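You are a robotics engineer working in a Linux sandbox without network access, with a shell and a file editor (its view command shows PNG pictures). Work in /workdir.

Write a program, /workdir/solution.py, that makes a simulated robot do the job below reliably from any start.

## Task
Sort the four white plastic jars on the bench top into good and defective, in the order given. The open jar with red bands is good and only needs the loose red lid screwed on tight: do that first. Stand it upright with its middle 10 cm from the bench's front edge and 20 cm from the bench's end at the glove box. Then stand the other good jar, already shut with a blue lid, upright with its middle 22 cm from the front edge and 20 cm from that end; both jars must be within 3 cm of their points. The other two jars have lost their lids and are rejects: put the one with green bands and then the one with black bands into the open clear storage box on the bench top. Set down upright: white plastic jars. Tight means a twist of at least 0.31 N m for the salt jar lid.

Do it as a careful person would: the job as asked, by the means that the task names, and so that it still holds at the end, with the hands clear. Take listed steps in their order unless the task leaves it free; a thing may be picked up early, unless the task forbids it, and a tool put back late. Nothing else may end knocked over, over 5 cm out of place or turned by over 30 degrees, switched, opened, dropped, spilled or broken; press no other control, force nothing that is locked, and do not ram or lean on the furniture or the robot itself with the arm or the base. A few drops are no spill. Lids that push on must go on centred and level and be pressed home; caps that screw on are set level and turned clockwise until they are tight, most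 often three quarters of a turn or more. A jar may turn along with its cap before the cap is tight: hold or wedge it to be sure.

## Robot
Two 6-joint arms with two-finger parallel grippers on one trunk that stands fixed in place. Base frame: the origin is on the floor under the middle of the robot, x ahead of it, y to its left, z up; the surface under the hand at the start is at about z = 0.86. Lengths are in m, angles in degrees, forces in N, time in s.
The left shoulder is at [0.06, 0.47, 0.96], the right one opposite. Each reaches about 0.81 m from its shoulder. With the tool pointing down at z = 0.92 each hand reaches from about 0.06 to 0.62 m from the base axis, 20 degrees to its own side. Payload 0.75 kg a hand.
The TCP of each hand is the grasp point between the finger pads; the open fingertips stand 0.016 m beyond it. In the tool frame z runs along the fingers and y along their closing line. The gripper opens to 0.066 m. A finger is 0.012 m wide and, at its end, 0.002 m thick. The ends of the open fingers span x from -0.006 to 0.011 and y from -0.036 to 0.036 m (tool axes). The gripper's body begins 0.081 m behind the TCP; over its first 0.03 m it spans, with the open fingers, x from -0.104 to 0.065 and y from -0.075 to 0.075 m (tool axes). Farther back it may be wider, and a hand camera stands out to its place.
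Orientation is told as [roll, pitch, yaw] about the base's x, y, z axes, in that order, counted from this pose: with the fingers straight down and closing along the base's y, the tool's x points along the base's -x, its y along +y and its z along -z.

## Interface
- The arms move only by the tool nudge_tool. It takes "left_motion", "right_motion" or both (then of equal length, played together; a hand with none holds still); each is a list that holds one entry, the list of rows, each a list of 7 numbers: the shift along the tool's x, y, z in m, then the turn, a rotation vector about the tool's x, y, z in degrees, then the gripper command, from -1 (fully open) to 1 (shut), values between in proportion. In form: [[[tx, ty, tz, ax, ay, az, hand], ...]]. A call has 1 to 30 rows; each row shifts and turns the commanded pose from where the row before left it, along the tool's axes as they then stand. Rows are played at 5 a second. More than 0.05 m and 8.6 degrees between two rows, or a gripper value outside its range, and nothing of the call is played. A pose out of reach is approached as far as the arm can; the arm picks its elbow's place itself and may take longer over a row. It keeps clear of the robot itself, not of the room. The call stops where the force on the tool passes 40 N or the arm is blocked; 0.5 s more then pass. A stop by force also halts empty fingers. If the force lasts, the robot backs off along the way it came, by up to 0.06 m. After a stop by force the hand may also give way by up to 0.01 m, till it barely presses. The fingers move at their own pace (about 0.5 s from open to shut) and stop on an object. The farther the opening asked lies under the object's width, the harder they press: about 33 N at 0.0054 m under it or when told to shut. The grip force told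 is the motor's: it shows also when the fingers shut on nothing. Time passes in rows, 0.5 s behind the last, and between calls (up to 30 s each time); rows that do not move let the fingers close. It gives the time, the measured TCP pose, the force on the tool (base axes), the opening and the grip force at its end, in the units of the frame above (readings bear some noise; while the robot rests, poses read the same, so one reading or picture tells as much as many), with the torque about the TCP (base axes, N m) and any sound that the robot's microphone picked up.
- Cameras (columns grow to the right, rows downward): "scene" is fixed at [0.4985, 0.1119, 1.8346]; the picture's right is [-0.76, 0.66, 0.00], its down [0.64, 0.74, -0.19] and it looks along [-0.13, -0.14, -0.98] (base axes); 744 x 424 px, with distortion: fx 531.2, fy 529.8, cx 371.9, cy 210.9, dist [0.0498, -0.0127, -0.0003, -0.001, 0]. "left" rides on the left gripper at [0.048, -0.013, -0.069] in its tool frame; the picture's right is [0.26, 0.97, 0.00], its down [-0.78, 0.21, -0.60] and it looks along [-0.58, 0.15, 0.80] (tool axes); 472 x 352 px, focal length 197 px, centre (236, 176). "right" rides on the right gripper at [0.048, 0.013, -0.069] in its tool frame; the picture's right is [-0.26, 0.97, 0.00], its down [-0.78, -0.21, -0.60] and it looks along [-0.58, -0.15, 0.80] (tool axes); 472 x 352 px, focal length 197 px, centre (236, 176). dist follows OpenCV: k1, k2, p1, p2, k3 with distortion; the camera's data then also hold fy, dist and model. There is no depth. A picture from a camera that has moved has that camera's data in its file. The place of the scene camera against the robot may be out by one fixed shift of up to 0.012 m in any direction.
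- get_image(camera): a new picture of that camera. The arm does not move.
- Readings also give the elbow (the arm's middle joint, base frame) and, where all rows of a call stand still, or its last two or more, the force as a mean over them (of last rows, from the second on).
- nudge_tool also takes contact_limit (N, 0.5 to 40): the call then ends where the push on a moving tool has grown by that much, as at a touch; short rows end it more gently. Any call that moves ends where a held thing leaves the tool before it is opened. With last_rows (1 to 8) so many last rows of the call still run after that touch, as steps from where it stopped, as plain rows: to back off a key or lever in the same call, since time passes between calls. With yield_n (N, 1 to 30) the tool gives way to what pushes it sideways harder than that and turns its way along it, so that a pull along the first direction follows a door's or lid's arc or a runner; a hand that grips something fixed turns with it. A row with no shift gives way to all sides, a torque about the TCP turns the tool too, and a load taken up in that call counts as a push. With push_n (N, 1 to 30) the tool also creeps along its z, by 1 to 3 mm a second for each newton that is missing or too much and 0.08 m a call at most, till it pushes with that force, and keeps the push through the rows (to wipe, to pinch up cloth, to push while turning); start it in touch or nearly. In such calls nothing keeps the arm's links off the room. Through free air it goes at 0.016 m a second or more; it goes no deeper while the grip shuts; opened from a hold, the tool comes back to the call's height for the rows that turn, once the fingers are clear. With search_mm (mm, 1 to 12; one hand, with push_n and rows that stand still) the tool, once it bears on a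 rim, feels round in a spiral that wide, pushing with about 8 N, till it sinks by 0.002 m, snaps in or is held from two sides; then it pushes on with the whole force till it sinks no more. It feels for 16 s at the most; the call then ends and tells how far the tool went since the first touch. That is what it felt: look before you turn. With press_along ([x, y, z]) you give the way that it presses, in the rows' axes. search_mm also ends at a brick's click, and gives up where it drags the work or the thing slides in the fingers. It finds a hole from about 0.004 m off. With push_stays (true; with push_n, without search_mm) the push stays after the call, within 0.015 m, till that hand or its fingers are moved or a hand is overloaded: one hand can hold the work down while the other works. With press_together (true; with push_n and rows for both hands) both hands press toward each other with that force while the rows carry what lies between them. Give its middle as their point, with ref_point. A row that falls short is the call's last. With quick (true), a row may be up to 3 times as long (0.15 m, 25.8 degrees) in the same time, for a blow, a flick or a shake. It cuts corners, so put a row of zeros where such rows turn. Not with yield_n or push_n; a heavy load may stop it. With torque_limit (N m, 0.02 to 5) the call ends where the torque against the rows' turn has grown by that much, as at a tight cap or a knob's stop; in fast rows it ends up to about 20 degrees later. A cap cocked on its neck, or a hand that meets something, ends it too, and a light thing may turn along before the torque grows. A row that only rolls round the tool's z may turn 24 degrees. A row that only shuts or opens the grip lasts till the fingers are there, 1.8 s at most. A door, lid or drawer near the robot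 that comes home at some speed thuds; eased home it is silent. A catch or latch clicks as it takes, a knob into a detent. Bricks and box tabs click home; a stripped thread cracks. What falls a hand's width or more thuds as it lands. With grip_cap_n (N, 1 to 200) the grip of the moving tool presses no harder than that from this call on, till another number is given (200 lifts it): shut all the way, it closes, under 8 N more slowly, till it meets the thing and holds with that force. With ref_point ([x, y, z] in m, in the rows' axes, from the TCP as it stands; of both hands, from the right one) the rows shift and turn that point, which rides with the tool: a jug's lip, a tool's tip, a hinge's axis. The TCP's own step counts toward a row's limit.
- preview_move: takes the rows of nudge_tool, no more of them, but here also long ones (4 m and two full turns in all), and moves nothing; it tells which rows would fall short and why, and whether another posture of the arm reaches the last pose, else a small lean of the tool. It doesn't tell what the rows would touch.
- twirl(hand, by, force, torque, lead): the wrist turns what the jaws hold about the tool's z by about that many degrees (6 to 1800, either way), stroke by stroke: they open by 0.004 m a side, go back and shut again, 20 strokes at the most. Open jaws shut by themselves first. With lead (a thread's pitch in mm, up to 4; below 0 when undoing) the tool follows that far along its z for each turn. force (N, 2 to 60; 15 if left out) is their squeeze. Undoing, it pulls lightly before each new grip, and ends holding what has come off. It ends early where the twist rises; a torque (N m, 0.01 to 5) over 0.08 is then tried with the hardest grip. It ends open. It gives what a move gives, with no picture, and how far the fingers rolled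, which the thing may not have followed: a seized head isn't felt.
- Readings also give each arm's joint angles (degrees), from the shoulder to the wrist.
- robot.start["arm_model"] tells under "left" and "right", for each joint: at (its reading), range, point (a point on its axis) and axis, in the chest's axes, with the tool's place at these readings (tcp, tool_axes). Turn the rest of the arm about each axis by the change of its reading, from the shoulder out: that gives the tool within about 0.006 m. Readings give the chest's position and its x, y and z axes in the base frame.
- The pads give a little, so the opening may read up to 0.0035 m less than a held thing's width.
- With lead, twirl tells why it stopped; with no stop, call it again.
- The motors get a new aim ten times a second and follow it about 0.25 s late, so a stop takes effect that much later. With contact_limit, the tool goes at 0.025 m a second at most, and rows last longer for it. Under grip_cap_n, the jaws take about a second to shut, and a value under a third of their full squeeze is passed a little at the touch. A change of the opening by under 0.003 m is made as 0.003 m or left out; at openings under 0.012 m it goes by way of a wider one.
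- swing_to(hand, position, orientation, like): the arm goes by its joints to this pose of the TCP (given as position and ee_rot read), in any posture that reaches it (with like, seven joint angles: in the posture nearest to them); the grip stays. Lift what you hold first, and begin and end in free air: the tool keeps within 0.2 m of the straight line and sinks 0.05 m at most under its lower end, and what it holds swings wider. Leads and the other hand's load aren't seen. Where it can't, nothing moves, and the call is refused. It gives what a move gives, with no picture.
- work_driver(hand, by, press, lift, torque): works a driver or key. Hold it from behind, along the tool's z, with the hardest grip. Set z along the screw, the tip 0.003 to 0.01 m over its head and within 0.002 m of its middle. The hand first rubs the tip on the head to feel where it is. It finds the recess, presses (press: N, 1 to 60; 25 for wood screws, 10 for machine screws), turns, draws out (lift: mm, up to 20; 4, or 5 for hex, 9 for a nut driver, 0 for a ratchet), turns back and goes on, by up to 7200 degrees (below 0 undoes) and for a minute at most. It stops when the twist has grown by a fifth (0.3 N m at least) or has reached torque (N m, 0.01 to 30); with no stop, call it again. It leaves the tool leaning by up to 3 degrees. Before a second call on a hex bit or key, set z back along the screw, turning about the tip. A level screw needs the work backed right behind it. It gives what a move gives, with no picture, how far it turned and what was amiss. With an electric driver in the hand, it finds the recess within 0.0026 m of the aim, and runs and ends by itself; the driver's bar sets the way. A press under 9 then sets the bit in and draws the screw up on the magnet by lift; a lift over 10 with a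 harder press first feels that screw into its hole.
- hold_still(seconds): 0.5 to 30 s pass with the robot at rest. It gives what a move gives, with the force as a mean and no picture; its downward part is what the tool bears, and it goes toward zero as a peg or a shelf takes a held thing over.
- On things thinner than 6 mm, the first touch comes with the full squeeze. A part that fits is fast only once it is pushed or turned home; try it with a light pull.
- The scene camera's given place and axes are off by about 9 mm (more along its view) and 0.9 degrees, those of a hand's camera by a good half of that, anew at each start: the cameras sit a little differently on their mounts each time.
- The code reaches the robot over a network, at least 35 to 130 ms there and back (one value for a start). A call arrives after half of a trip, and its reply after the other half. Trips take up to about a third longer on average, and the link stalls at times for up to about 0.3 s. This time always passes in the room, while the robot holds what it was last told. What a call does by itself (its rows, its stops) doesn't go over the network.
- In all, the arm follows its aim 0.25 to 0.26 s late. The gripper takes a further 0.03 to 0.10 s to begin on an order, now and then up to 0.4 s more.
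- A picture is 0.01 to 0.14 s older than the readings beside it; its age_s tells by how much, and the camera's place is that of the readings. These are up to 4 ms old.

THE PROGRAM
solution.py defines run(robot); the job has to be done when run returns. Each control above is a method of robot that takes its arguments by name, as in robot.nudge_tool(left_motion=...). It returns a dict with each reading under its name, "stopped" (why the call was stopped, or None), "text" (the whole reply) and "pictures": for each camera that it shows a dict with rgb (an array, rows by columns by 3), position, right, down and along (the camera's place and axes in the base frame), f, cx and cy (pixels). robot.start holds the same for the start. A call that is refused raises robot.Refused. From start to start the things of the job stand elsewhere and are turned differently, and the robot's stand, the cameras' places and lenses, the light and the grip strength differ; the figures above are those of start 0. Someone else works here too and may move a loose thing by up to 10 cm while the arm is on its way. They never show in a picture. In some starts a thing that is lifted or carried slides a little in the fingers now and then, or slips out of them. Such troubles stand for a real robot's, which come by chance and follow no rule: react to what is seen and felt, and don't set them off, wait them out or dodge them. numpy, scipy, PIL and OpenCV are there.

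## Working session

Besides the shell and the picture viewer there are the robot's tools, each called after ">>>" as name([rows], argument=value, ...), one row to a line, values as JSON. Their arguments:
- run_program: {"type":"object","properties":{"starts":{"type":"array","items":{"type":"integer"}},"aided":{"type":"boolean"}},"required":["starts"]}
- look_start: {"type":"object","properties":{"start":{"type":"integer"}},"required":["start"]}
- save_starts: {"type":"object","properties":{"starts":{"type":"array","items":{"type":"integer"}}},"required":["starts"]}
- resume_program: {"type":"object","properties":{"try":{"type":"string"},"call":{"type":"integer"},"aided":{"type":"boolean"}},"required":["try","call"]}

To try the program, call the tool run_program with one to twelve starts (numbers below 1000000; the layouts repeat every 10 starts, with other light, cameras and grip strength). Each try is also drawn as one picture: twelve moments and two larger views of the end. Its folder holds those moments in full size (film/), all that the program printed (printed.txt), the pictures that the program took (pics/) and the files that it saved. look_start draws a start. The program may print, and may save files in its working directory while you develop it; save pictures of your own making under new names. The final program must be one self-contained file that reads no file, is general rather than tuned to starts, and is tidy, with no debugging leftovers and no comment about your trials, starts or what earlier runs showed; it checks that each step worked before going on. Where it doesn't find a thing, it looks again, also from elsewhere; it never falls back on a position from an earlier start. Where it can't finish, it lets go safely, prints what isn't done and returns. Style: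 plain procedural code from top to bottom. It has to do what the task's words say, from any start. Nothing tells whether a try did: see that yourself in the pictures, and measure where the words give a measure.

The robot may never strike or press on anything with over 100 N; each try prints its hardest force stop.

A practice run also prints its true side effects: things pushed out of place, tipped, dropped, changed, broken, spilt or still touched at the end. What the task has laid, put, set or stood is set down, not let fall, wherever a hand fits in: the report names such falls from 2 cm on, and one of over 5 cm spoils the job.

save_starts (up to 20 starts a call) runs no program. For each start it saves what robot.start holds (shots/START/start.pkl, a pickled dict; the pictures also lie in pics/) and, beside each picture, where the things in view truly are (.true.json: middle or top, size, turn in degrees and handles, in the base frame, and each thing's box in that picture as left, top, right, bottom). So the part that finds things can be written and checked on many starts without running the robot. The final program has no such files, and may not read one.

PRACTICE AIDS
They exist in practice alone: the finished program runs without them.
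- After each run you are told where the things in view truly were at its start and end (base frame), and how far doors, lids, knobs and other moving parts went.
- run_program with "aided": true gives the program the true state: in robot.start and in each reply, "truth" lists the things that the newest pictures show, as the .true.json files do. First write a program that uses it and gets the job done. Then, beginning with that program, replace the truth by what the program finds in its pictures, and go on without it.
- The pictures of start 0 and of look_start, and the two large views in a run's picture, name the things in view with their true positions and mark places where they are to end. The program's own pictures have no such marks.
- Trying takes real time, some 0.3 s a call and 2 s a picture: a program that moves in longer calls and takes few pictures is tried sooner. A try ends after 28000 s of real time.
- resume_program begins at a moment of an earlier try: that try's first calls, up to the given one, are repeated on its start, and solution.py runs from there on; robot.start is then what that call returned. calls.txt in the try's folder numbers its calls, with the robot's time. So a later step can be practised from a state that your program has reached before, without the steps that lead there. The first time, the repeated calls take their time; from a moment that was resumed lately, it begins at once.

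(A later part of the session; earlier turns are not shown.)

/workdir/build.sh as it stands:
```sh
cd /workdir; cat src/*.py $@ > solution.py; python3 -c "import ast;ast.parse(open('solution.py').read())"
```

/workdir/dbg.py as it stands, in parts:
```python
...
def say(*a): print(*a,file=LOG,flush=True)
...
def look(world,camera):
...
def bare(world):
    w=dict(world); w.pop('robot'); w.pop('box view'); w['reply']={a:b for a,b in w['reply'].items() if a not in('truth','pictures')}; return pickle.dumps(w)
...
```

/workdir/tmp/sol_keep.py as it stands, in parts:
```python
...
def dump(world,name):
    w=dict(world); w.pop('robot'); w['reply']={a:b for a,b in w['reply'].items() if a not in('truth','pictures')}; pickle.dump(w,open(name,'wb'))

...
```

```bash
cd /workdir; cat src/b_kin.py src/d_clear.py
```

```text
# ---------------------------------------------------------------- kinematics

def turn(axis, angle):
    """Rotation matrices about the axis 0, 1 or 2 for an array of angles."""
    angle = np.asarray(angle, float)
    matrix = np.zeros(angle.shape + (3, 3))
    i, j = (axis + 1) % 3, (axis + 2) % 3
    matrix[..., axis, axis] = 1
    matrix[..., i, i] = matrix[..., j, j] = np.cos(angle)
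    matrix[..., j, i] = np.sin(angle)
    matrix[..., i, j] = -np.sin(angle)
    return matrix


def from_vector(vector):
    return Rotation.from_rotvec(vector).as_matrix()


def to_vector(matrix):
    return Rotation.from_matrix(matrix).as_rotvec()


def apply(matrix, vector):
    return (matrix @ np.asarray(vector, float)[..., None])[..., 0]


def wrap(angle):
    return (angle + np.pi) % (2 * np.pi) - np.pi


def length(vector):
    return np.linalg.norm(vector, axis=-1)


def aim(tilt, heading):
    """Tool axes with a level closing line and the fingers tilted from straight down toward the heading."""
    return turn(2, heading) @ turn(1, -np.asarray(tilt)) @ FINGERS_DOWN


def forward(q):
    """TCP, tool axes, wrist and elbow, counted from the shoulder, for an array of joint vectors."""
    waist = turn(2, q[..., 0])
    elbow = waist @ turn(1, q[..., 1]) @ np.array([UPPER_ARM[0], 0, UPPER_ARM[1]])
    forearm = waist @ turn(1, q[..., 1] + q[..., 2])
    wrist = elbow + FOREARM * forearm[..., 2]
    axes = forearm @ turn(2, q[..., 3]) @ turn(1, q[..., 4]) @ turn(2, q[..., 5])
    return wrist + HAND_LENGTH * axes[..., 2], axes, wrist, elbow


def inverse(tcp, axes, bend):
    """Joint vectors for poses counted from the shoulder; bend is the sign of the wrist's pitch. NaN out of reach."""
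    wrist = tcp - HAND_LENGTH * axes[..., 2]
    upper, crook, span = np.hypot(*UPPER_ARM), np.arctan2(*UPPER_ARM), length(wrist)
    with np.errstate(invalid="ignore"):
        at_shoulder = np.arccos((upper ** 2 + span ** 2 - FOREARM ** 2) / (2 * upper * span))
        at_elbow = np.arccos((upper ** 2 + FOREARM ** 2 - span ** 2) / (2 * upper * FOREARM))
    waist = np.arctan2(wrist[..., 1], wrist[..., 0])
    shoulder = np.arctan2(length(wrist[..., :2]), wrist[..., 2]) - at_shoulder - crook
    elbow = np.pi - at_elbow + crook
    rest = np.swapaxes(turn(2, waist) @ turn(1, shoulder + elbow), -1, -2) @ axes
    return np.stack([waist, shoulder, elbow, np.arctan2(bend * rest[..., 1, 2], bend * rest[..., 0, 2]),
                     bend * np.arccos(np.clip(rest[..., 2, 2], -1, 1)),
                     np.arctan2(bend * rest[..., 2, 1], -bend * rest[..., 2, 0])], axis=-1)


def joints_near(tcp, axes, guess):
    """The joint vector next to the guess that gives this pose; it also works with a straight wrist."""
    q = np.array(guess, float)
    for _ in range(4):
        tcps, frames = forward(q + 1e-5 * np.eye(7, 6, -1))[:2]
        slope = np.c_[tcps[1:] - tcps[0], 0.2 * to_vector(frames[1:] @ frames[0].T)].T / 1e-5
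        error = np.r_[tcp - tcps[0], 0.2 * to_vector(axes @ frames[0].T)]
        q += np.linalg.solve(slope.T @ slope + 1e-4 * np.eye(6), slope.T @ error)
    return q


def arm_errors(world, hand):
    """The 18 estimated errors of an arm: joint zeros, base shift, base turn, camera shift, camera turn."""
    return world["x"][world["slot"][hand]]


def true_tool(world, hand, q, errors=None):
    """Where the TCP, the tool's axes, the wrist and the elbow truly are at the read joint angles q."""
    errors = arm_errors(world, hand) if errors is None else errors
    tcp, axes, wrist, elbow = forward(q + errors[..., :6])
    lean, origin = from_vector(errors[..., 9:12]), world["shoulder"][hand] + errors[..., 6:9]
    return origin + apply(lean, tcp), lean @ axes, origin + apply(lean, wrist), origin + apply(lean, elbow)


def true_joints(world, hand, tcp, axes, bend):
    """The joint readings at which the tool truly has this pose."""
    errors = arm_errors(world, hand)
    lean = from_vector(errors[9:12])
    return wrap(inverse((tcp - world["shoulder"][hand] - errors[6:9]) @ lean, lean.T @ axes, bend) - errors[:6])


def tool_now(world, hand):
    return true_tool(world, hand, world["q"][hand])[:2]


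# ---------------------------------------------------------------- clearance

# The hand as spheres (x, y, z, radius) in tool axes; a finger's y is counted from its gripping face.
FINGER_SPHERES = np.array([(3, 1, 11, 5), (2, 4, -2, 8), (7, 9, -19, 10), (-7, 9, -19, 10), (15, 15, -39, 13),
                           (-15, 15, -39, 13), (14, 17, -61, 14), (-14, 17, -61, 14)]) / 1000
FINGER_ROOTS = [5, 7, 13, 15]
BODY_SPHERES = np.array([(x, y, -91, 17) for x in (-10, 10) for y in (-63, -42, -21, 0, 21, 42, 63)]
                        + [(x, y, z, 17) for x, z in ((-88, -110), (-80, -126), (-66, -120)) for y in (-9, 9)]
                        + [(-45, 0, -124, 16), (34, 0, -90, 11)]
                        + [(0, 0, -122, 31), (0, 0, -160, 34), (0, 0, -200, 38)]) / 1000
FOREARM_SPHERES = [(0.17, 0.037), (0.33, 0.035), (0.5, 0.028), (0.67, 0.028), (0.83, 0.034), (1.0, 0.045)]
UPPER_ARM_SPHERES = [(0.25, 0.05), (0.5, 0.05), (0.75, 0.05), (1.0, 0.07)]
# What is built onto the bench, as low and high corners counted from the bench's corner at the glove box.
FURNITURE = [((0.07, 0.015, 0), (1, 1, 1.2)),               # glove box
             ((0.42, -0.30, 0), (1, 0.02, 0.6)),            # airlock and its panel
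             ((0.383, -0.265, 0.145), (0.43, -0.02, 0.185)),  # valve handles
             ((0.331, -0.37, 0.23), (0.49, -0.35, 0.25)),   # handle of the door clamp
             ((0.425, -0.365, 0.08), (1, -0.29, 0.45)),     # airlock door
             ((0.53, -0.40, 0.1), (1, -0.30, 0.4)),         # its handle
             ((0.40, -1.03, 0), (1, -0.79, 0.09)),          # balance
             ((0.49, -1.03, 0), (1, -0.79, 0.4)),           # its draught shield
             ((0.51, -0.79, 0), (0.65, -0.64, 0.1))]        # vial rack


def arm_spheres(world, hand, q, opening):
    """Centres and radii of spheres that cover an arm, the fingers first, for an array of joint vectors."""
    tcp, axes, wrist, elbow = true_tool(world, hand, q)
    finger = FINGER_SPHERES + [0, opening / 2, 0, 0]
    lens = world["mount"][hand][0] + arm_errors(world, hand)[12:15]
    spheres = np.r_[finger, finger * [1, -1, 1, 1], BODY_SPHERES, [np.r_[lens + [0.002, 0, -0.011], 0.015]]]
    centres = [tcp[..., None, :] + spheres[:, :3] @ np.swapaxes(axes, -1, -2)]
    radii = [spheres[:, 3]]
    for start, end, chain in ((wrist, elbow, FOREARM_SPHERES), (elbow, world["shoulder"][hand], UPPER_ARM_SPHERES)):
        shares, sizes = np.array(chain).T
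        centres.append(start[..., None, :] + shares[:, None] * (end - start)[..., None, :])
        radii.append(sizes)
    return np.concatenate(centres, axis=-2), np.concatenate(radii)


def blocks(world, skip):
    """The furniture and the box's walls as (origin, axes, low corner, high corner)."""
    found = []
    if world["corner"] is not None:
        origin, axes = np.r_[world["corner"][:2], BENCH_Z], turn(2, world["corner"][2])
        found += [(origin, axes, np.array(low), np.array(high)) for low, high in FURNITURE]
    if "box" in world["slot"] and "box" not in skip:
        origin, axes = pose_in(world, world["slot"]["box"])
        x, y = BOX[:2]
        for side in (1, -1):
            for low in ((x - 0.006, -y, 0), (-x, y - 0.006, 0)):
                ends = np.array([low, BOX]) * [side, side, 1]
                found.append((origin, axes, ends.min(axis=0), ends.max(axis=0)))
    return found


def room_gaps(world, centres, radii, skip):
    """Each sphere's distance from the furniture and from the things that are not to be skipped."""
    gaps = np.full(centres.shape[:-1], 1.0)
    for origin, axes, low, high in blocks(world, skip):
        local = (centres - origin) @ axes
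        gaps = np.minimum(gaps, length(np.maximum(np.maximum(low - local, local - high), 0)))
    for name in things(world):
        if name != "box" and name not in skip:
            offset = centres - place_of(world, name)
            for radius, top in [(0.0255, 0.016)] if name == "lid" else [(0.03, 0.068), (0.0255, 0.096)]:
                beside, above = length(offset[..., :2]) - radius, offset[..., 2] - top
                gaps = np.minimum(gaps, np.hypot(np.maximum(beside, 0), np.maximum(above, 0)))
    return gaps - radii


def other_hand(hand):
    return HANDS[1 - HANDS.index(hand)]


def clearance(world, hand, q, skip=(), other=None):
    """The arm's least distance from anything, for an array of joint vectors; -1 where the joints can't be so.
    The other arm is taken as it stands, at the joints given as other, or left out if other is False."""
    q = np.asarray(q)
    limits = world["limits"][hand]
    valid = ((q > limits[:, 0] + 4 * DEG) & (q < limits[:, 1] - 4 * DEG)).all(axis=-1) & (q[..., 2] > 20 * DEG)
    centres, radii = arm_spheres(world, hand, q[valid], FULL_OPENING)
    gaps = room_gaps(world, centres, radii, skip)
    above = centres[..., :-1, 2] - radii[:-1] - BENCH_Z + 0.008
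    above[..., :2 * len(FINGER_SPHERES)] += 0.015
    own = length(centres[..., :-10, :2] - world["shoulder"][hand][:2]) - radii[:-10] - 0.08
    least = np.min([gaps.min(axis=-1), above.min(axis=-1), own.min(axis=-1)], axis=0)
    if other is not False:
        idle = other_hand(hand)
        others, sizes = arm_spheres(world, idle, world["q"][idle] if other is None else other, world["opening"][idle])
        between = (centres ** 2).sum(axis=-1)[..., None] + (others ** 2).sum(axis=-1) - 2 * centres @ others.T
        least = np.minimum(least, (np.sqrt(np.maximum(between, 0)) - radii[:, None] - sizes).min(axis=(-1, -2)))
    result = np.full(q.shape[:-1], -1.0)
    result[valid] = least
    return result
```

```bash
cd /workdir; grep -n "get_image" runs/021_start418/calls.txt | sed -n 14,32p | cut -c1-120; echo; sed -n 88,135p runs/021_start418/calls.txt | cut -c1-170
```

```text
53:53 57.4 s get_image
58:58 63.6 s get_image
59:59 63.7 s get_image
60:60 64.0 s get_image
71:71 74.5 s get_image
72:72 74.9 s get_image
76:76 78.3 s get_image
80:80 82.4 s get_image
83:83 84.8 s get_image
86:86 87.5 s get_image
89:89 90.4 s get_image
95:95 96.6 s get_image
98:98 99.4 s get_image
102:102 103.4 s get_image
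106:106 107.3 s get_image
112:112 118.6 s get_image
113:113 119.0 s get_image
121:121 126.3 s get_image
122:122 126.7 s get_image

88 90.4 s hold_still
89 90.4 s get_image
90 91.9 s swing_to
91 93.2 s swing_to
92 94.4 s swing_to
93 95.5 s swing_to
94 96.6 s hold_still
95 96.6 s get_image
96 98.3 s swing_to
97 99.3 s hold_still
98 99.4 s get_image
99 100.9 s swing_to
100 102.3 s swing_to
101 103.3 s hold_still
102 103.4 s get_image
103 104.9 s swing_to
104 106.2 s swing_to
105 107.3 s hold_still
106 107.3 s get_image
107 108.8 s swing_to
108 114.3 s swing_to
109 115.9 s swing_to
110 117.5 s swing_to
111 118.6 s hold_still
112 118.6 s get_image
113 119.0 s get_image
114 120.6 s nudge_tool
115 121.5 s nudge_tool
116 122.5 s nudge_tool
117 123.5 s nudge_tool
118 124.5 s nudge_tool
119 125.2 s nudge_tool
120 126.3 s hold_still
121 126.3 s get_image
122 126.7 s get_image
123 128.1 s nudge_tool
124 129.7 s nudge_tool
125 131.3 s swing_to
126 132.9 s swing_to
127 134.5 s swing_to
128 135.6 s hold_still
129 135.6 s get_image
130 137.3 s swing_to
131 138.7 s swing_to
132 139.7 s hold_still
133 139.8 s get_image
134 141.1 s swing_to
135 142.2 s hold_still
```

```bash
cd /workdir; sed -n 36,76p runs/021_start418/calls.txt | tr '\n' ';'; ls runs/021_start418/pics | head -40 | tr '\n' ' '
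```

```text
36 37.0 s swing_to;37 44.6 s swing_to;38 45.8 s swing_to;39 46.9 s hold_still;40 47.0 s get_image;41 48.5 s nudge_tool;42 49.3 s nudge_tool;43 50.4 s hold_still;44 50.4 s get_image;45 52.1 s nudge_tool;46 52.9 s nudge_tool;47 54.2 s nudge_tool;48 55.2 s nudge_tool;49 56.0 s nudge_tool;50 57.0 s hold_still;51 57.1 s get_image;52 57.2 s get_image;53 57.4 s get_image;54 61.0 s nudge_tool;55 61.7 s nudge_tool;56 62.5 s nudge_tool;57 63.5 s hold_still;58 63.6 s get_image;59 63.7 s get_image;60 64.0 s get_image;61 65.4 s nudge_tool;62 66.4 s nudge_tool;63 67.2 s nudge_tool;64 67.9 s nudge_tool;65 68.7 s nudge_tool;66 69.5 s nudge_tool;67 70.2 s nudge_tool;68 71.6 s nudge_tool;69 73.4 s nudge_tool;70 74.4 s hold_still;71 74.5 s get_image;72 74.9 s get_image;73 76.1 s swing_to;74 77.2 s swing_to;75 78.3 s hold_still;76 78.3 s get_image;000_left.json 000_left.png 000_right.json 000_right.png 000_scene.json 000_scene.png 006_scene.json 006_scene.png 010_left.json 010_left.png 014_left.json 014_left.png 018_left.json 018_left.png 021_left.json 021_left.png 028_right.json 028_right.png 032_right.json 032_right.png 036_right.json 036_right.png 041_right.json 041_right.png 047_left.json 047_left.png 052_left.json 052_left.png 060_scene.json 060_scene.png 061_scene.json 061_scene.png 062_left.json 062_left.png 068_scene.json 068_scene.png 069_scene.json 069_scene.png 070_left.json 070_left.png 
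```

```bash
cd /workdir; cat > exp.py <<'EOF'

# ---- dev only: picture before release
_seat=seat_lid
def seat_lid(world,mouth,attempt):
    r=_seat(world,mouth,attempt)
    if r:
        h=world['held']; snap=bare(world); say('SEATCHECK'); x=world['x'].copy(); slot=dict(world['slot']); seen=list(world['seen']); pr,sp=world['prior'],world['spread']
        v=look(world,h['hand']); pickle.dump((snap,world['pic'],dict(TRUTH),mouth),open('seat%d.pkl'%attempt,'wb')); cv2.imwrite('seat%d.png'%attempt,v['rgb'][::-1,::-1,::-1])
        world.update(x=x,slot=slot,seen=seen,prior=pr,spread=sp)
        global SEATED; SEATED=True
    return r
SEATED=False
class Enough(BaseException): pass
def tighten(world): raise Enough()
def free_hands(world): raise Enough()
_run2=run
def run(robot):
    try: _run2(robot)
    except Enough: pass
EOF
bash build.sh dbg.py exp.py
```

```text
(no output)
```

>>> run_program(starts=[418,408,413,416,411,305], aided=true)

```text
start 418: the program ran to its end; ended at 75 s after 75 calls; force stops 0; side effects: none; picture: runs/022_start418/film.png
truly, at the start (base frame, m): salt jar middle [0.42, 0.195, 0.906], turned 80.0 degrees; front strip of the bench top [0.37, -0.5, 0.86], turned -90.0 degrees; alumina jar middle [0.592, 0.177, 0.906], turned 118.0 degrees; zirconia jar middle [0.625, 0.019, 0.906], turned -156.0 degrees; top storage box middle [0.355, -0.239, 0.911], turned -3.0 degrees; carbon black jar middle [0.443, 0.008, 0.906], turned -99.0 degrees; argon refill valve middle [0.633, 0.347, 1.025], turned to -0.0 degrees (shut 0.0, open 90.0); airlock door clamp middle [0.643, 0.195, 1.1], turned to -0.0 degrees (shut 0.0, open 90.0); salt jar lid middle [0.376, 0.11, 0.868], turned -90.0 degrees; alumina jar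 lid middle [0.592, 0.177, 0.948], turned 118.0 degrees; vacuum valve middle [0.633, 0.482, 1.025], turned to -0.0 degrees (shut 0.0, open 90.0); teaspoon middle [0.54, -0.37, 0.867], turned -86.0 degrees; box lamp button middle [0.657, 0.347, 0.925], slid to -0.0 (shut 0.0, open 0.002); sponge middle [0.646, 0.29, 0.877]; balance tare button middle [0.652, -0.4, 0.917], slid to -0.0 (shut 0.0, open 0.002); vacuum pump button middle [0.657, 0.48, 0.925], slid to -0.0 (shut 0.0, open 0.002)
truly, at the end (base frame, m): salt jar middle [0.421, 0.195, 0.906], turned 80.0 degrees; front strip of the bench top [0.37, -0.5, 0.86], turned -90.0 degrees; alumina jar middle [0.592, 0.177, 0.906], turned 118.0 degrees; zirconia jar middle [0.625, 0.019, 0.906], turned -156.0 degrees; top storage box middle [0.355, -0.239, 0.911], turned -3.0 degrees; carbon black jar middle [0.443, 0.008, 0.906], turned -99.0 degrees; salt jar lid middle [0.421, 0.195, 0.951], turned -90.0 degrees; alumina jar lid middle [0.592, 0.177, 0.948], turned 118.0 degrees; airlock door clamp middle [0.643, 0.195, 1.1], turned to -0.0 degrees (shut 0.0, open 90.0); argon refill valve middle [0.633, 0.347, 1.025], turned to -0.0 degrees (shut 0.0, open 90.0); sponge middle [0.646, 0.29, 0.877]; box lamp button middle [0.657, 0.347, 0.925], slid to -0.0 (shut 0.0, open 0.002); vacuum valve middle [0.633, 0.482, 1.025], turned to -0.0 degrees (shut 0.0, open 90.0); marker pen middle [0.636, 0.45, 0.869], turned -82.0 degrees; vacuum pump button middle [0.657, 0.48, 0.925], slid to -0.0 (shut 0.0, open 0.002); petri dish middle [0.77, 0.03, 0.867], turned -90.0 degrees
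truly, parts that move: argon refill valve turns from 0 (shut) to 90 (open) degrees: -0 at the start, -0 to -0 on the way, -0 at the end; airlock door clamp turns from 0 (shut) to 90 (open) degrees: -0 at the start, -0 to -0 on the way, -0 at the end; vacuum valve turns from 0 (shut) to 90 (open) degrees: -0 at the start, -0 to -0 on the way, -0 at the end; box lamp button slides from 0 (shut) to 2 (open) mm: -0 at the start, -0 to -0 on the way, -0 at the end; balance tare button slides from 0 (shut) to 2 (open) mm: -0 at the start, -0 to -0 on the way, -0 at the end; vacuum pump button slides from 0 (shut) to 2 (open) mm: -0 at the start, -0 to -0 on the way, -0 at the end

start 408: the program ran to its end; ended at 87 s after 88 calls; force stops 0; side effects: none; picture: runs/022_start408/film.png
truly, at the start (base frame, m): salt jar middle [0.42, 0.195, 0.906], turned 80.0 degrees; front strip of the bench top [0.37, -0.5, 0.86], turned -90.0 degrees; alumina jar middle [0.592, 0.177, 0.906], turned 118.0 degrees; zirconia jar middle [0.625, 0.019, 0.906], turned -156.0 degrees; top storage box middle [0.355, -0.239, 0.911], turned -3.0 degrees; carbon black jar middle [0.443, 0.008, 0.906], turned -99.0 degrees; salt jar lid middle [0.376, 0.11, 0.868], turned -90.0 degrees; airlock door clamp middle [0.643, 0.195, 1.1], turned to -0.0 degrees (shut 0.0, open 90.0); alumina jar lid middle [0.592, 0.177, 0.948], turned 118.0 degrees; argon refill valve middle [0.633, 0.347, 1.025], turned to -0.0 degrees (shut 0.0, open 90.0); teaspoon middle [0.54, -0.37, 0.867], turned -86.0 degrees; balance tare button middle [0.652, -0.4, 0.917], slid to -0.0 (shut 0.0, open 0.002); box lamp button middle [0.657, 0.347, 0.925], slid to -0.0 (shut 0.0, open 0.002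)
truly, at the end (base frame, m): salt jar middle [0.417, 0.197, 0.906], turned 87.0 degrees; front strip of the bench top [0.37, -0.5, 0.86], turned -90.0 degrees; alumina jar middle [0.592, 0.177, 0.906], turned 118.0 degrees; zirconia jar middle [0.625, 0.019, 0.906], turned -156.0 degrees; top storage box middle [0.355, -0.239, 0.911], turned -3.0 degrees; carbon black jar middle [0.443, 0.008, 0.906], turned -99.0 degrees; salt jar lid middle [0.417, 0.197, 0.951], turned -90.0 degrees; alumina jar lid middle [0.592, 0.177, 0.948], turned 118.0 degrees; airlock door clamp middle [0.643, 0.195, 1.1], turned to -0.0 degrees (shut 0.0, open 90.0); argon refill valve middle [0.633, 0.347, 1.025], turned to -0.0 degrees (shut 0.0, open 90.0); sponge middle [0.646, 0.29, 0.877]; box lamp button middle [0.657, 0.347, 0.925], slid to -0.0 (shut 0.0, open 0.002); vacuum valve middle [0.633, 0.482, 1.025], turned to -0.0 degrees (shut 0.0, open 90.0); marker pen middle [0.636, 0.45, 0.869], turned -82.0 degrees; vacuum pump button middle [0.657, 0.48, 0.925], slid to -0.0 (shut 0.0, open 0.002); petri dish middle [0.77, 0.03, 0.867], turned -90.0 degrees
truly, parts that move: airlock door clamp turns from 0 (shut) to 90 (open) degrees: -0 at the start, -0 to -0 on the way, -0 at the end; argon refill valve turns from 0 (shut) to 90 (open) degrees: -0 at the start, -0 to -0 on the way, -0 at the end; balance tare button slides from 0 (shut) to 2 (open) mm: -0 at the start, -0 to -0 on the way, -0 at the end; box lamp button slides from 0 (shut) to 2 (open) mm: -0 at the start, -0 to -0 on the way, -0 at the end; vacuum valve turns from 0 (shut) to 90 (open) degrees: -0 at the start, -0 to -0 on the way, -0 at the end; vacuum pump button slides from 0 (shut) to 2 (open) mm: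 -0 at the start, -0 to -0 on the way, -0 at the end

start 413: the program ran to its end; ended at 87 s after 82 calls; force stops 0; side effects: none; picture: runs/022_start413/film.png
truly, at the start (base frame, m): salt jar middle [0.385, 0.126, 0.906], turned 118.0 degrees; front strip of the bench top [0.42, -0.55, 0.86], turned -90.0 degrees; alumina jar middle [0.541, 0.096, 0.906], turned -33.0 degrees; zirconia jar middle [0.537, -0.053, 0.906], turned -177.0 degrees; top storage box middle [0.396, -0.299, 0.911], turned 109.0 degrees; carbon black jar middle [0.382, -0.084, 0.906], turned -131.0 degrees; salt jar lid middle [0.34, 0.027, 0.868], turned -90.0 degrees; alumina jar lid middle [0.541, 0.096, 0.948], turned -33.0 degrees; airlock door clamp middle [0.693, 0.145, 1.1], turned to -0.0 degrees (shut 0.0, open 90.0); sponge middle [0.61, 0.207, 0.876]; argon refill valve middle [0.683, 0.297, 1.025], turned to -0.0 degrees (shut 0.0, open 90.0); marker pen middle [0.6, 0.367, 0.869], turned -82.0 degrees
truly, at the end (base frame, m): salt jar middle [0.384, 0.126, 0.906], turned 118.0 degrees; front strip of the bench top [0.42, -0.55, 0.86], turned -90.0 degrees; alumina jar middle [0.541, 0.096, 0.906], turned -33.0 degrees; zirconia jar middle [0.537, -0.053, 0.906], turned -177.0 degrees; top storage box middle [0.396, -0.299, 0.911], turned 109.0 degrees; carbon black jar middle [0.382, -0.084, 0.906], turned -131.0 degrees; salt jar lid middle [0.384, 0.126, 0.951], turned -82.0 degrees; alumina jar lid middle [0.541, 0.096, 0.948], turned -33.0 degrees; sponge middle [0.61, 0.207, 0.876]; airlock door clamp middle [0.693, 0.145, 1.1], turned to -0.0 degrees (shut 0.0, open 90.0); marker pen middle [0.6, 0.367, 0.869], turned -82.0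 degrees; box lamp button middle [0.707, 0.297, 0.925], slid to -0.0 (shut 0.0, open 0.002)
truly, parts that move: airlock door clamp turns from 0 (shut) to 90 (open) degrees: -0 at the start, -0 to -0 on the way, -0 at the end; argon refill valve turns from 0 (shut) to 90 (open) degrees: -0 at the start, -0 to -0 on the way, -0 at the end; box lamp button slides from 0 (shut) to 2 (open) mm: -0 at the start, -0 to -0 on the way, -0 at the end; vacuum valve turns from 0 (shut) to 90 (open) degrees: -0 at the start, -0 to -0 on the way, -0 at the end

start 416: the program ran to its end; ended at 148 s after 160 calls; force stops 0; side effects: none; picture: runs/022_start416/film.png
truly, at the start (base frame, m): salt jar middle [0.465, -0.029, 0.906], turned 161.0 degrees; front strip of the bench top [0.52, -0.6, 0.86], turned -90.0 degrees; alumina jar middle [0.654, -0.064, 0.906], turned 149.0 degrees; zirconia jar middle [0.683, -0.2, 0.906], turned -48.0 degrees; top storage box middle [0.501, -0.414, 0.911], turned -53.0 degrees; carbon black jar middle [0.49, -0.224, 0.906], turned -174.0 degrees; salt jar lid middle [0.44, -0.117, 0.868], turned -90.0 degrees; near right rubber glove sleeve middle [0.274, 0.879, 1.167], turned to 0.0 degrees (shut 0.0, open 10.0); alumina jar lid middle [0.654, -0.064, 0.948], turned 149.0 degrees
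truly, at the end (base frame, m): salt jar middle [0.439, 0.125, 0.906], turned 161.0 degrees; front strip of the bench top [0.52, -0.6, 0.86], turned -90.0 degrees; alumina jar middle [0.654, -0.064, 0.906], turned 149.0 degrees; zirconia jar middle [0.683, -0.2, 0.906], turned -48.0 degrees; top storage box middle [0.501, -0.414, 0.911], turned -53.0 degrees; carbon black jar middle [0.49, -0.224, 0.906], turned -174.0 degrees; salt jar lid middle [0.439, 0.125, 0.951], turned -89.0 degrees; alumina jar lid middle [0.654, -0.064, 0.948], turned 149.0 degrees; marker pen middle [0.7, 0.223, 0.869], turned -82.0 degrees; sponge middle [0.71, 0.063, 0.876]; argon refill valve middle [0.783, 0.247, 1.025], turned to -0.0 degrees (shut 0.0, open 90.0); airlock door clamp middle [0.793, 0.095, 1.1], turned to -0.0 degrees (shut 0.0, open 90.0); box lamp button middle [0.807, 0.247, 0.925], slid to -0.0 (shut 0.0, open 0.002)
truly, parts that move: near right rubber glove sleeve turns from 0 (shut) to 10 (open) degrees: 0 at the start, 0 to 0 on the way, 0 at the end; airlock door clamp turns from 0 (shut) to 90 (open) degrees: -0 at the start, -0 to -0 on the way, -0 at the end; argon refill valve turns from 0 (shut) to 90 (open) degrees: -0 at the start, -0 to -0 on the way, -0 at the end; box lamp button slides from 0 (shut) to 2 (open) mm: -0 at the start, -0 to -0 on the way, -0 at the end; vacuum valve turns from 0 (shut) to 90 (open) degrees: -0 at the start, -0 to -0 on the way, -0 at the end; vacuum pump button slides from 0 (shut) to 2 (open) mm: -0 at the start, -0 to -0 on the way, -0 at the end

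start 411: the program ran to its end; ended at 71 s after 69 calls; force stops 0; side effects: salt jar/cap is still touched; picture: runs/022_start411/film.png
truly, at the start (base frame, m): salt jar middle [0.316, 0.092, 0.906], turned -176.0 degrees; front strip of the bench top [0.37, -0.5, 0.86], turned -90.0 degrees; alumina jar middle [0.515, 0.073, 0.906], turned -114.0 degrees; zirconia jar middle [0.513, -0.062, 0.906], turned -71.0 degrees; top storage box middle [0.342, -0.296, 0.911], turned 24.0 degrees; carbon black jar middle [0.355, -0.083, 0.906], turned -105.0 degrees; alumina jar lid middle [0.515, 0.073, 0.948], turned -114.0 degrees; salt jar lid middle [0.29, 0.0, 0.868], turned -90.0 degrees; airlock door clamp middle [0.643, 0.195, 1.1], turned to -0.0 degrees (shut 0.0, open 90.0); sponge middle [0.56, 0.18, 0.876]; teaspoon middle [0.54, -0.37, 0.867], turned -86.0 degrees; argon refill valve middle [0.633, 0.347, 1.025], turned to -0.0 degrees (shut 0.0, open 90.0); marker pen middle [0.55, 0.34, 0.869], turned -82.0 degrees; balance tare button middle [0.652, -0.4, 0.917], slid to -0.0 (shut 0.0, open 0.002)
truly, at the end (base frame, m): salt jar middle [0.316, 0.092, 0.906], turned -176.0 degrees; front strip of the bench top [0.37, -0.5, 0.86], turned -90.0 degrees; alumina jar middle [0.515, 0.073, 0.906], turned -114.0 degrees; zirconia jar middle [0.513, -0.062, 0.906], turned -71.0 degrees; top storage box middle [0.342, -0.296, 0.911], turned 24.0 degrees; carbon black jar middle [0.355, -0.083, 0.906], turned -105.0 degrees; salt jar lid middle [0.315, 0.092, 0.988], turned -90.0 degrees; alumina jar lid middle [0.515, 0.073, 0.948], turned -114.0 degrees; sponge middle [0.56, 0.18, 0.876]; airlock door clamp middle [0.643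, 0.195, 1.1], turned to -0.0 degrees (shut 0.0, open 90.0); marker pen middle [0.55, 0.34, 0.869], turned -82.0 degrees; argon refill valve middle [0.633, 0.347, 1.025], turned to -0.0 degrees (shut 0.0, open 90.0); box lamp button middle [0.657, 0.347, 0.925], slid to -0.0 (shut 0.0, open 0.002)
truly, parts that move: airlock door clamp turns from 0 (shut) to 90 (open) degrees: -0 at the start, -0 to -0 on the way, -0 at the end; argon refill valve turns from 0 (shut) to 90 (open) degrees: -0 at the start, -0 to -0 on the way, -0 at the end; balance tare button slides from 0 (shut) to 2 (open) mm: -0 at the start, -0 to -0 on the way, -0 at the end; vacuum valve turns from 0 (shut) to 90 (open) degrees: -0 at the start, -0 to -0 on the way, -0 at the end; box lamp button slides from 0 (shut) to 2 (open) mm: -0 at the start, -0 to -0 on the way, -0 at the end; vacuum pump button slides from 0 (shut) to 2 (open) mm: -0 at the start, -0 to -0 on the way, -0 at the end
Lost sight of the jar with red bands.

start 305: the program ran to its end; ended at 81 s after 81 calls; force stops 0; side effects: none; picture: runs/022_start305/film.png
truly, at the start (base frame, m): salt jar middle [0.395, 0.095, 0.906], turned 139.0 degrees; front strip of the bench top [0.37, -0.6, 0.86], turned -90.0 degrees; alumina jar middle [0.575, 0.072, 0.906], turned -127.0 degrees; zirconia jar middle [0.576, -0.071, 0.906], turned -153.0 degrees; top storage box middle [0.377, -0.314, 0.911], turned -24.0 degrees; carbon black jar middle [0.399, -0.092, 0.906], turned 127.0 degrees; salt jar lid middle [0.348, 0.01, 0.868], turned -90.0 degrees; alumina jar lid middle [0.575, 0.072, 0.948], turned -127.0 degrees; airlock door clamp middle [0.643, 0.095, 1.1], turned to -0.0 degrees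 (shut 0.0, open 90.0); argon refill valve middle [0.633, 0.247, 1.025], turned to -0.0 degrees (shut 0.0, open 90.0); vacuum valve middle [0.633, 0.382, 1.025], turned to -0.0 degrees (shut 0.0, open 90.0); sponge middle [0.618, 0.19, 0.876]; box lamp button middle [0.657, 0.247, 0.925], slid to -0.0 (shut 0.0, open 0.002); marker pen middle [0.608, 0.35, 0.869], turned -82.0 degrees
truly, at the end (base frame, m): salt jar middle [0.397, 0.095, 0.906], turned 139.0 degrees; alumina jar middle [0.575, 0.072, 0.906], turned -127.0 degrees; zirconia jar middle [0.576, -0.071, 0.906], turned -153.0 degrees; top storage box middle [0.377, -0.314, 0.911], turned -24.0 degrees; carbon black jar middle [0.399, -0.092, 0.906], turned 127.0 degrees; salt jar lid middle [0.397, 0.095, 0.951], turned -90.0 degrees; alumina jar lid middle [0.575, 0.072, 0.948], turned -127.0 degrees; airlock door clamp middle [0.643, 0.095, 1.1], turned to -0.0 degrees (shut 0.0, open 90.0); argon refill valve middle [0.633, 0.247, 1.025], turned to -0.0 degrees (shut 0.0, open 90.0); sponge middle [0.618, 0.19, 0.876]; box lamp button middle [0.657, 0.247, 0.925], slid to -0.0 (shut 0.0, open 0.002); marker pen middle [0.608, 0.35, 0.869], turned -82.0 degrees; vacuum valve middle [0.633, 0.382, 1.025], turned to -0.0 degrees (shut 0.0, open 90.0); vacuum pump button middle [0.657, 0.38, 0.925], slid to -0.0 (shut 0.0, open 0.002)
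truly, parts that move: airlock door clamp turns from 0 (shut) to 90 (open) degrees: -0 at the start, -0 to -0 on the way, -0 at the end; argon refill valve turns from 0 (shut) to 90 (open) degrees: -0 at the start, -0 to -0 on the way, -0 at the end; vacuum valve turns from 0 (shut) to 90 (open) degrees: -0 at the start, -0 to -0 on the way, -0 at the end; box lamp button slides from 0 (shut) to 2 (open) mm: -0 at the start, -0 to -0 on the way, -0 at the end; vacuum pump button slides from 0 (shut) to 2 (open) mm: -0 at the start, -0 to -0 on the way, -0 at the end
```

```bash
cd /workdir; for s in 418 408 413 416 411 305; do echo == $s; grep -A40 -m1 "> seat_lid" runs/022_start$s/dbg.txt | grep -E "sink|held lid|SEATCHECK|wanted" | cut -c1-210; done; tail -12 runs/022_start411/dbg.txt | cut -c1-200
python3 -c "
import cv2,glob,numpy as np
ims=[cv2.imread(f) for f in sorted(glob.glob('runs/022_start*/seat*.png'))]
print(sorted(glob.glob('runs/022_start*/seat*.png')))
ims+=[ims[0]*0]*(-len(ims)%3)
cv2.imwrite('tmp/a.png',np.vstack([np.hstack(ims[i:i+3]) for i in range(0,len(ims),3)]))"
```

```text
== 418
   sink lid True [ 0.3 -0.0  9.0] -> [-0.1  0.9 -0.5] to [ 419.8  196.4  948.0]
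   sink lid True [-0.1  0.9  5.5] -> [ 0.8 -0.2  2.3] to [ 419.8  196.4  942.0]
SEATCHECK
   held lid 0.81 [-4.4 -0.0 -7.3  0.2  0.0 -0.0] open 49.3 mid [ 420.4  196.1  952.3] tilt 0.3 TRUE [ 421.0  194.0  952.0] yaw -90 tilt 0.0
   wanted salt True [ 420.9  195.5  860.0] change [ 0.5 -0.6  0.0] [ 0.0 -0.0] TRUE [ 421.0  195.0  906.0] yaw 80 tilt 0.0
== 408
   sink lid False [-0.2 -0.2  8.3] -> [ 1.9  0.3  3.8] to [ 414.5  206.1  948.0]
   sink lid True [-0.2 -0.5  7.8] -> [-1.1  0.0  1.9] to [ 413.9  206.6  948.0]
   sink lid True [-1.1  0.0  7.9] -> [-0.7 -0.7  3.9] to [ 413.9  206.6  942.0]
SEATCHECK
   held lid 0.37 [-4.1 -0.2 -6.5  0.5 -0.0 -0.0] open 49.0 mid [ 413.3  206.0  954.0] tilt 0.5 TRUE [ 419.0  195.0  953.0] yaw -90 tilt 5.0
   wanted salt True [ 412.0  206.9  860.0] change [-1.4  0.9  0.0] [ 0.0 -0.0] TRUE [ 417.0  197.0  906.0] yaw 87 tilt 0.0
== 413
   sink lid True [-0.5  0.7  8.8] -> [-1.5  1.8  0.2] to [ 378.7  126.2  948.0]
   sink lid True [-1.5  1.8  6.2] -> [-1.1  1.5  2.2] to [ 378.7  126.2  942.0]
SEATCHECK
   held lid 0.80 [-2.8 -0.3 -3.8  0.4  0.0  0.0] open 48.9 mid [ 378.1  127.3  952.2] tilt 0.1 TRUE [ 384.0  126.0  952.0] yaw -82 tilt 0.0
   wanted salt True [ 377.8  126.7  860.0] change [-0.2 -0.6  0.0] [ 0.0 -0.0] TRUE [ 384.0  126.0  906.0] yaw 118 tilt 0.0
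== 416
   sink lid True [-0.4  0.8  7.2] -> [ 0.7 -0.2  0.0] to [ 425.8  123.1  948.0]
   sink lid True [ 0.7 -0.2  6.0] -> [ 1.3 -0.7  1.6] to [ 425.8  123.1  942.0]
SEATCHECK
   held lid 0.93 [-1.8 -0.1 -6.2 -0.1  0.8  0.0] open 49.3 mid [ 427.0  122.4  951.7] tilt 0.7 TRUE [ 439.0  125.0  952.0] yaw -89 tilt 0.0
   wanted salt True [ 426.6  122.4  860.0] change [-0.5 -0.0  0.0] [ 0.0 -0.0] TRUE [ 439.0  125.0  906.0] yaw 161 tilt 0.0
== 411
== 305
   sink lid True [-0.5  0.6  7.5] -> [ 0.3  0.4 -0.4] to [ 393.0   87.7  948.0]
   sink lid True [ 0.3  0.4  5.6] -> [ 0.6 -0.2  2.3] to [ 393.0   87.7  942.0]
SEATCHECK
   held lid 0.78 [-0.9  0.1 -7.7 -0.3  0.9 -0.0] open 49.2 mid [ 393.6   87.4  952.3] tilt 0.2 TRUE [ 396.0   95.0  952.0] yaw -90 tilt 1.0
   wanted salt True [ 395.1   87.8  860.0] change [ 1.5  0.4  0.0] [ 0.0  0.0] TRUE [ 397.0   95.0  906.0] yaw 139 tilt 0.0
  v004 63.9s left held {'lid': 1.0}
   held lid 1.00 [-2.5 -0.2 -4.5  0.4  0.1 -0.0] open 48.6 mid [291.2  -8.7 888.4] tilt 0.6 TRUE [ 288.0    1.0  888.0] yaw -90 tilt 0.0
  v005 63.9s left  {'black': 0.82, 'box': 0.71}
  settle left [-0.2 -0.7 -1.9] -> [-0.2 -0.7 -1.9] 0.0s [-0.1  0.0  0.3  0.1 -0.4 -0.1]
   faded 0.00 of 114
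  v006 70.3s scene  {'blue': 0.92, 'green': 0.91, 'black': 0.61, 'box': 0.96}
   held lid 0.86 [-2.5 -0.2 -4.5  0.4  0.1 -0.0] open 48.6 mid [ 319.4   81.7  988.1] tilt 0.1 TRUE [ 315.0   92.0  988.0] yaw -90 tilt 0.0
  v007 70.3s left  {'salt': 0.49, 'blue': 0.81, 'black': 0.9, 'box': 0.64}
   search salt old 0.09 new 0.29 [ 319.7   82.4] [ 317.0   84.0] 
   wanted salt False [ 319.7   82.4  860.0] change [ 0.0  0.0  0.0] [ 0.0  0.0] TRUE [ 316.0   92.0  906.0] yaw -176 tilt 0.0
!! put_down Lost('salt') 70.3s  l [ 319.6   79.2  998.0] q3 73 q6 36 F [ 3.0 -4.3  0.0] T [  1.0 -16.0   3.0] o 48.6 g 33
END {'salt': array([ 319.7,   82.4,  860.0]), 'blue': array([ 518.5,   61.3,  860.0]), 'green': array([515.3, -73.6, 860.0]), 'black': array([356.9, -93.2, 860.0]), 'box': array([ 341.5, -306.6,  860.
['runs/022_start305/seat0.png', 'runs/022_start408/seat0.png', 'runs/022_start413/seat0.png', 'runs/022_start416/seat0.png', 'runs/022_start418/seat0.png']
```

View /workdir/tmp/a.png

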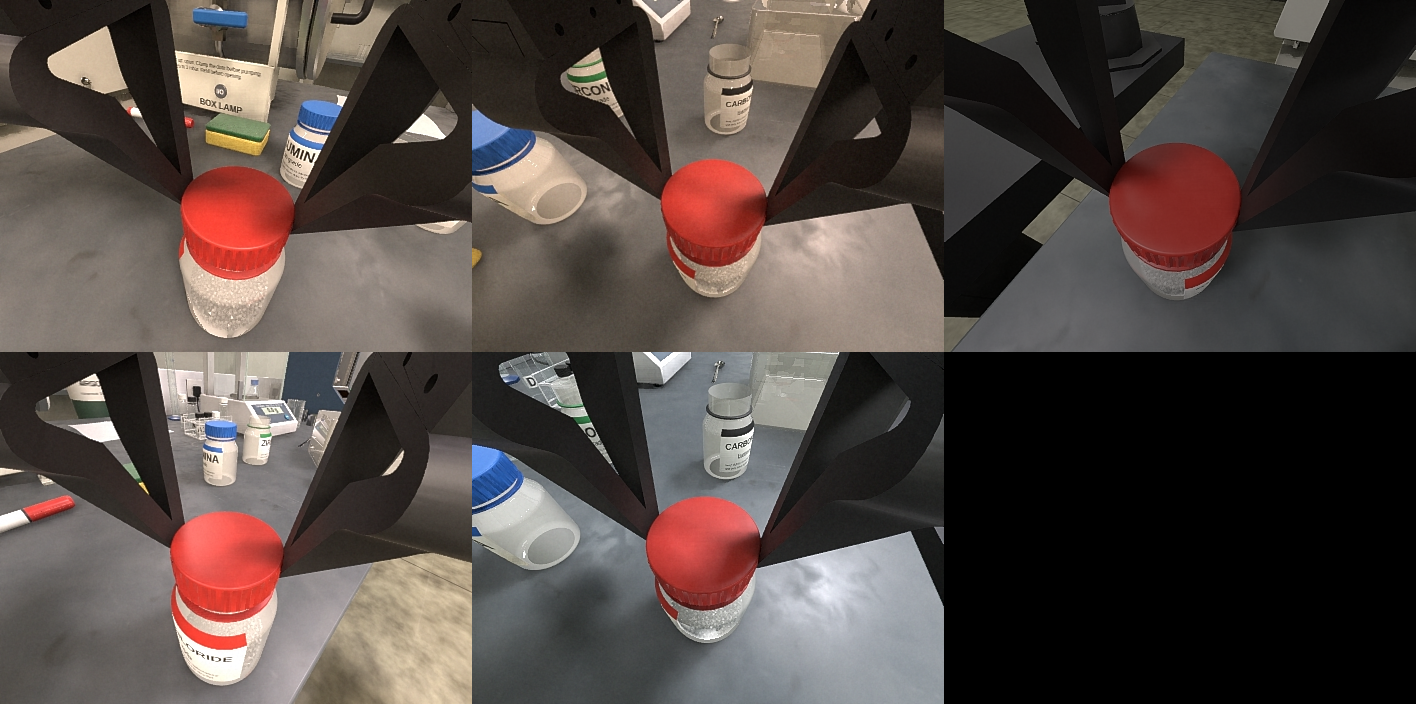

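```bash
cd /workdir; cat > solution.py <<'EOF'
import pickle,cv2
def run(robot):
    r0=robot.hold_still(seconds=0.5)
    r=robot.get_image(camera='left'); p=r['pictures']['left']
    for t in r.get('truth') or []:
        if 'salt' in t['name']: print(t)
    print({k:v for k,v in r0.items() if k.startswith('left')})
    pickle.dump((r0,p),open('bad.pkl','wb')); cv2.imwrite('bad.png',p['rgb'][::-1,::-1,::-1])
    r=robot.get_image(camera='scene')
    for t in r.get('truth') or []:
        if 'salt' in t['name']: print(t)
EOF
```

```text
(no output)
```

>>> resume_program(try="021_start418", call=67, aided=true)

```text
start 418: the program ran to its end; ended at 71 s after 3 calls; force stops 0; side effects: salt jar/cap is still touched; picture: runs/023_start418/film.png
truly, at the start (base frame, m): salt jar middle [0.42, 0.195, 0.906], turned 80.0 degrees; front strip of the bench top [0.37, -0.5, 0.86], turned -90.0 degrees; alumina jar middle [0.592, 0.177, 0.906], turned 118.0 degrees; zirconia jar middle [0.625, 0.019, 0.906], turned -156.0 degrees; top storage box middle [0.355, -0.239, 0.911], turned -3.0 degrees; carbon black jar middle [0.443, 0.008, 0.906], turned -99.0 degrees; argon refill valve middle [0.633, 0.347, 1.025], turned to -0.0 degrees (shut 0.0, open 90.0); airlock door clamp middle [0.643, 0.195, 1.1], turned to -0.0 degrees (shut 0.0, open 90.0); salt jar lid middle [0.376, 0.11, 0.868], turned -90.0 degrees; alumina jar lid middle [0.592, 0.177, 0.948], turned 118.0 degrees; vacuum valve middle [0.633, 0.482, 1.025], turned to -0.0 degrees (shut 0.0, open 90.0); teaspoon middle [0.54, -0.37, 0.867], turned -86.0 degrees; box lamp button middle [0.657, 0.347, 0.925], slid to -0.0 (shut 0.0, open 0.002); sponge middle [0.646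, 0.29, 0.877]; balance tare button middle [0.652, -0.4, 0.917], slid to -0.0 (shut 0.0, open 0.002); vacuum pump button middle [0.657, 0.48, 0.925], slid to -0.0 (shut 0.0, open 0.002)
truly, at the end (base frame, m): salt jar middle [0.421, 0.195, 0.907], turned 80.0 degrees; front strip of the bench top [0.37, -0.5, 0.86], turned -90.0 degrees; alumina jar middle [0.592, 0.177, 0.906], turned 118.0 degrees; zirconia jar middle [0.625, 0.019, 0.906], turned -156.0 degrees; top storage box middle [0.355, -0.239, 0.911], turned -3.0 degrees; carbon black jar middle [0.443, 0.008, 0.906], turned -99.0 degrees; salt jar lid middle [0.422, 0.193, 0.954], turned -90.0 degrees; alumina jar lid middle [0.592, 0.177, 0.948], turned 118.0 degrees; airlock door clamp middle [0.643, 0.195, 1.1], turned to -0.0 degrees (shut 0.0, open 90.0); sponge middle [0.646, 0.29, 0.877]; argon refill valve middle [0.633, 0.347, 1.025], turned to -0.0 degrees (shut 0.0, open 90.0); box lamp button middle [0.657, 0.347, 0.925], slid to -0.0 (shut 0.0, open 0.002); marker pen middle [0.636, 0.45, 0.869], turned -82.0 degrees; vacuum valve middle [0.633, 0.482, 1.025], turned to -0.0 degrees (shut 0.0, open 90.0); vacuum pump button middle [0.657, 0.48, 0.925], slid to -0.0 (shut 0.0, open 0.002)
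truly, parts that move: argon refill valve turns from 0 (shut) to 90 (open) degrees: -0 at the start, -0 to -0 on the way, -0 at the end; airlock door clamp turns from 0 (shut) to 90 (open) degrees: -0 at the start, -0 to -0 on the way, -0 at the end; vacuum valve turns from 0 (shut) to 90 (open) degrees: -0 at the start, -0 to -0 on the way, -0 at the end; box lamp button slides from 0 (shut) to 2 (open) mm: -0 at the start, -0 to -0 on the way, -0 at the end; balance tare button slides from 0 (shut) to 2 (open) mm: -0 at the start, -0 to -0 on the way, -0 at the end; vacuum pump button slides from 0 (shut) to 2 (open) mm: -0 at the start, -0 to -0 on the way, -0 at the end; airlock door turns from 0 (shut) to 100 (open) degrees: 0 at the start, 0 to 0 on the way, 0 at the end
{'name': 'salt jar', 'centre': [0.421, 0.195, 0.907], 'size': [0.06, 0.06, 0.093], 'yaw': 80.0, 'tilt': 1, 'foot_top_z': [0.86, 0.954]}
{'name': 'salt jar lid', 'centre': [0.422, 0.193, 0.954], 'size': [0.051, 0.051, 0.016], 'yaw': -90.0, 'tilt': 7, 'foot_top_z': [0.943, 0.966]}
{'left_position': [0.4207, 0.1845, 0.9662], 'left_ee_rot': [2.1, -1.4, -88.7], 'left_force': [-0.7, 0.5, 2.3], 'left_mean force': [-1.57, 0.69, 1.82], 'left_ft_torque': [-0.09, -0.21, 0.01], 'left_opening': 0.0492, 'left_grasp_force': 23.6, 'left_joint angles': [38.5, 19.6, 0.0, 81.3, -0.3, 76.6, -50.1], 'left_elbow': [0.1829, 0.372, 1.2229]}
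{'name': 'salt jar', 'centre': [0.421, 0.195, 0.907], 'size': [0.06, 0.06, 0.093], 'yaw': 80.0, 'tilt': 1, 'foot_top_z': [0.86, 0.954]}
{'name': 'salt jar lid', 'centre': [0.422, 0.193, 0.954], 'size': [0.051, 0.051, 0.016], 'yaw': -90.0, 'tilt': 7, 'foot_top_z': [0.943, 0.966]}
```

```bash
cd /workdir; python3 -c "
import cv2,numpy as np
a=cv2.imread('runs/023_start418/bad.png'); b=cv2.imread('runs/022_start418/seat0.png'); c=cv2.imread('runs/022_start408/seat0.png')
f=lambda i:cv2.resize(i[120:320,150:330],None,fx=2.6,fy=2.6,interpolation=cv2.INTER_CUBIC)
cv2.imwrite('tmp/a.png',np.hstack([f(a),f(b),f(c)]))"
```

```text
(no output)
```

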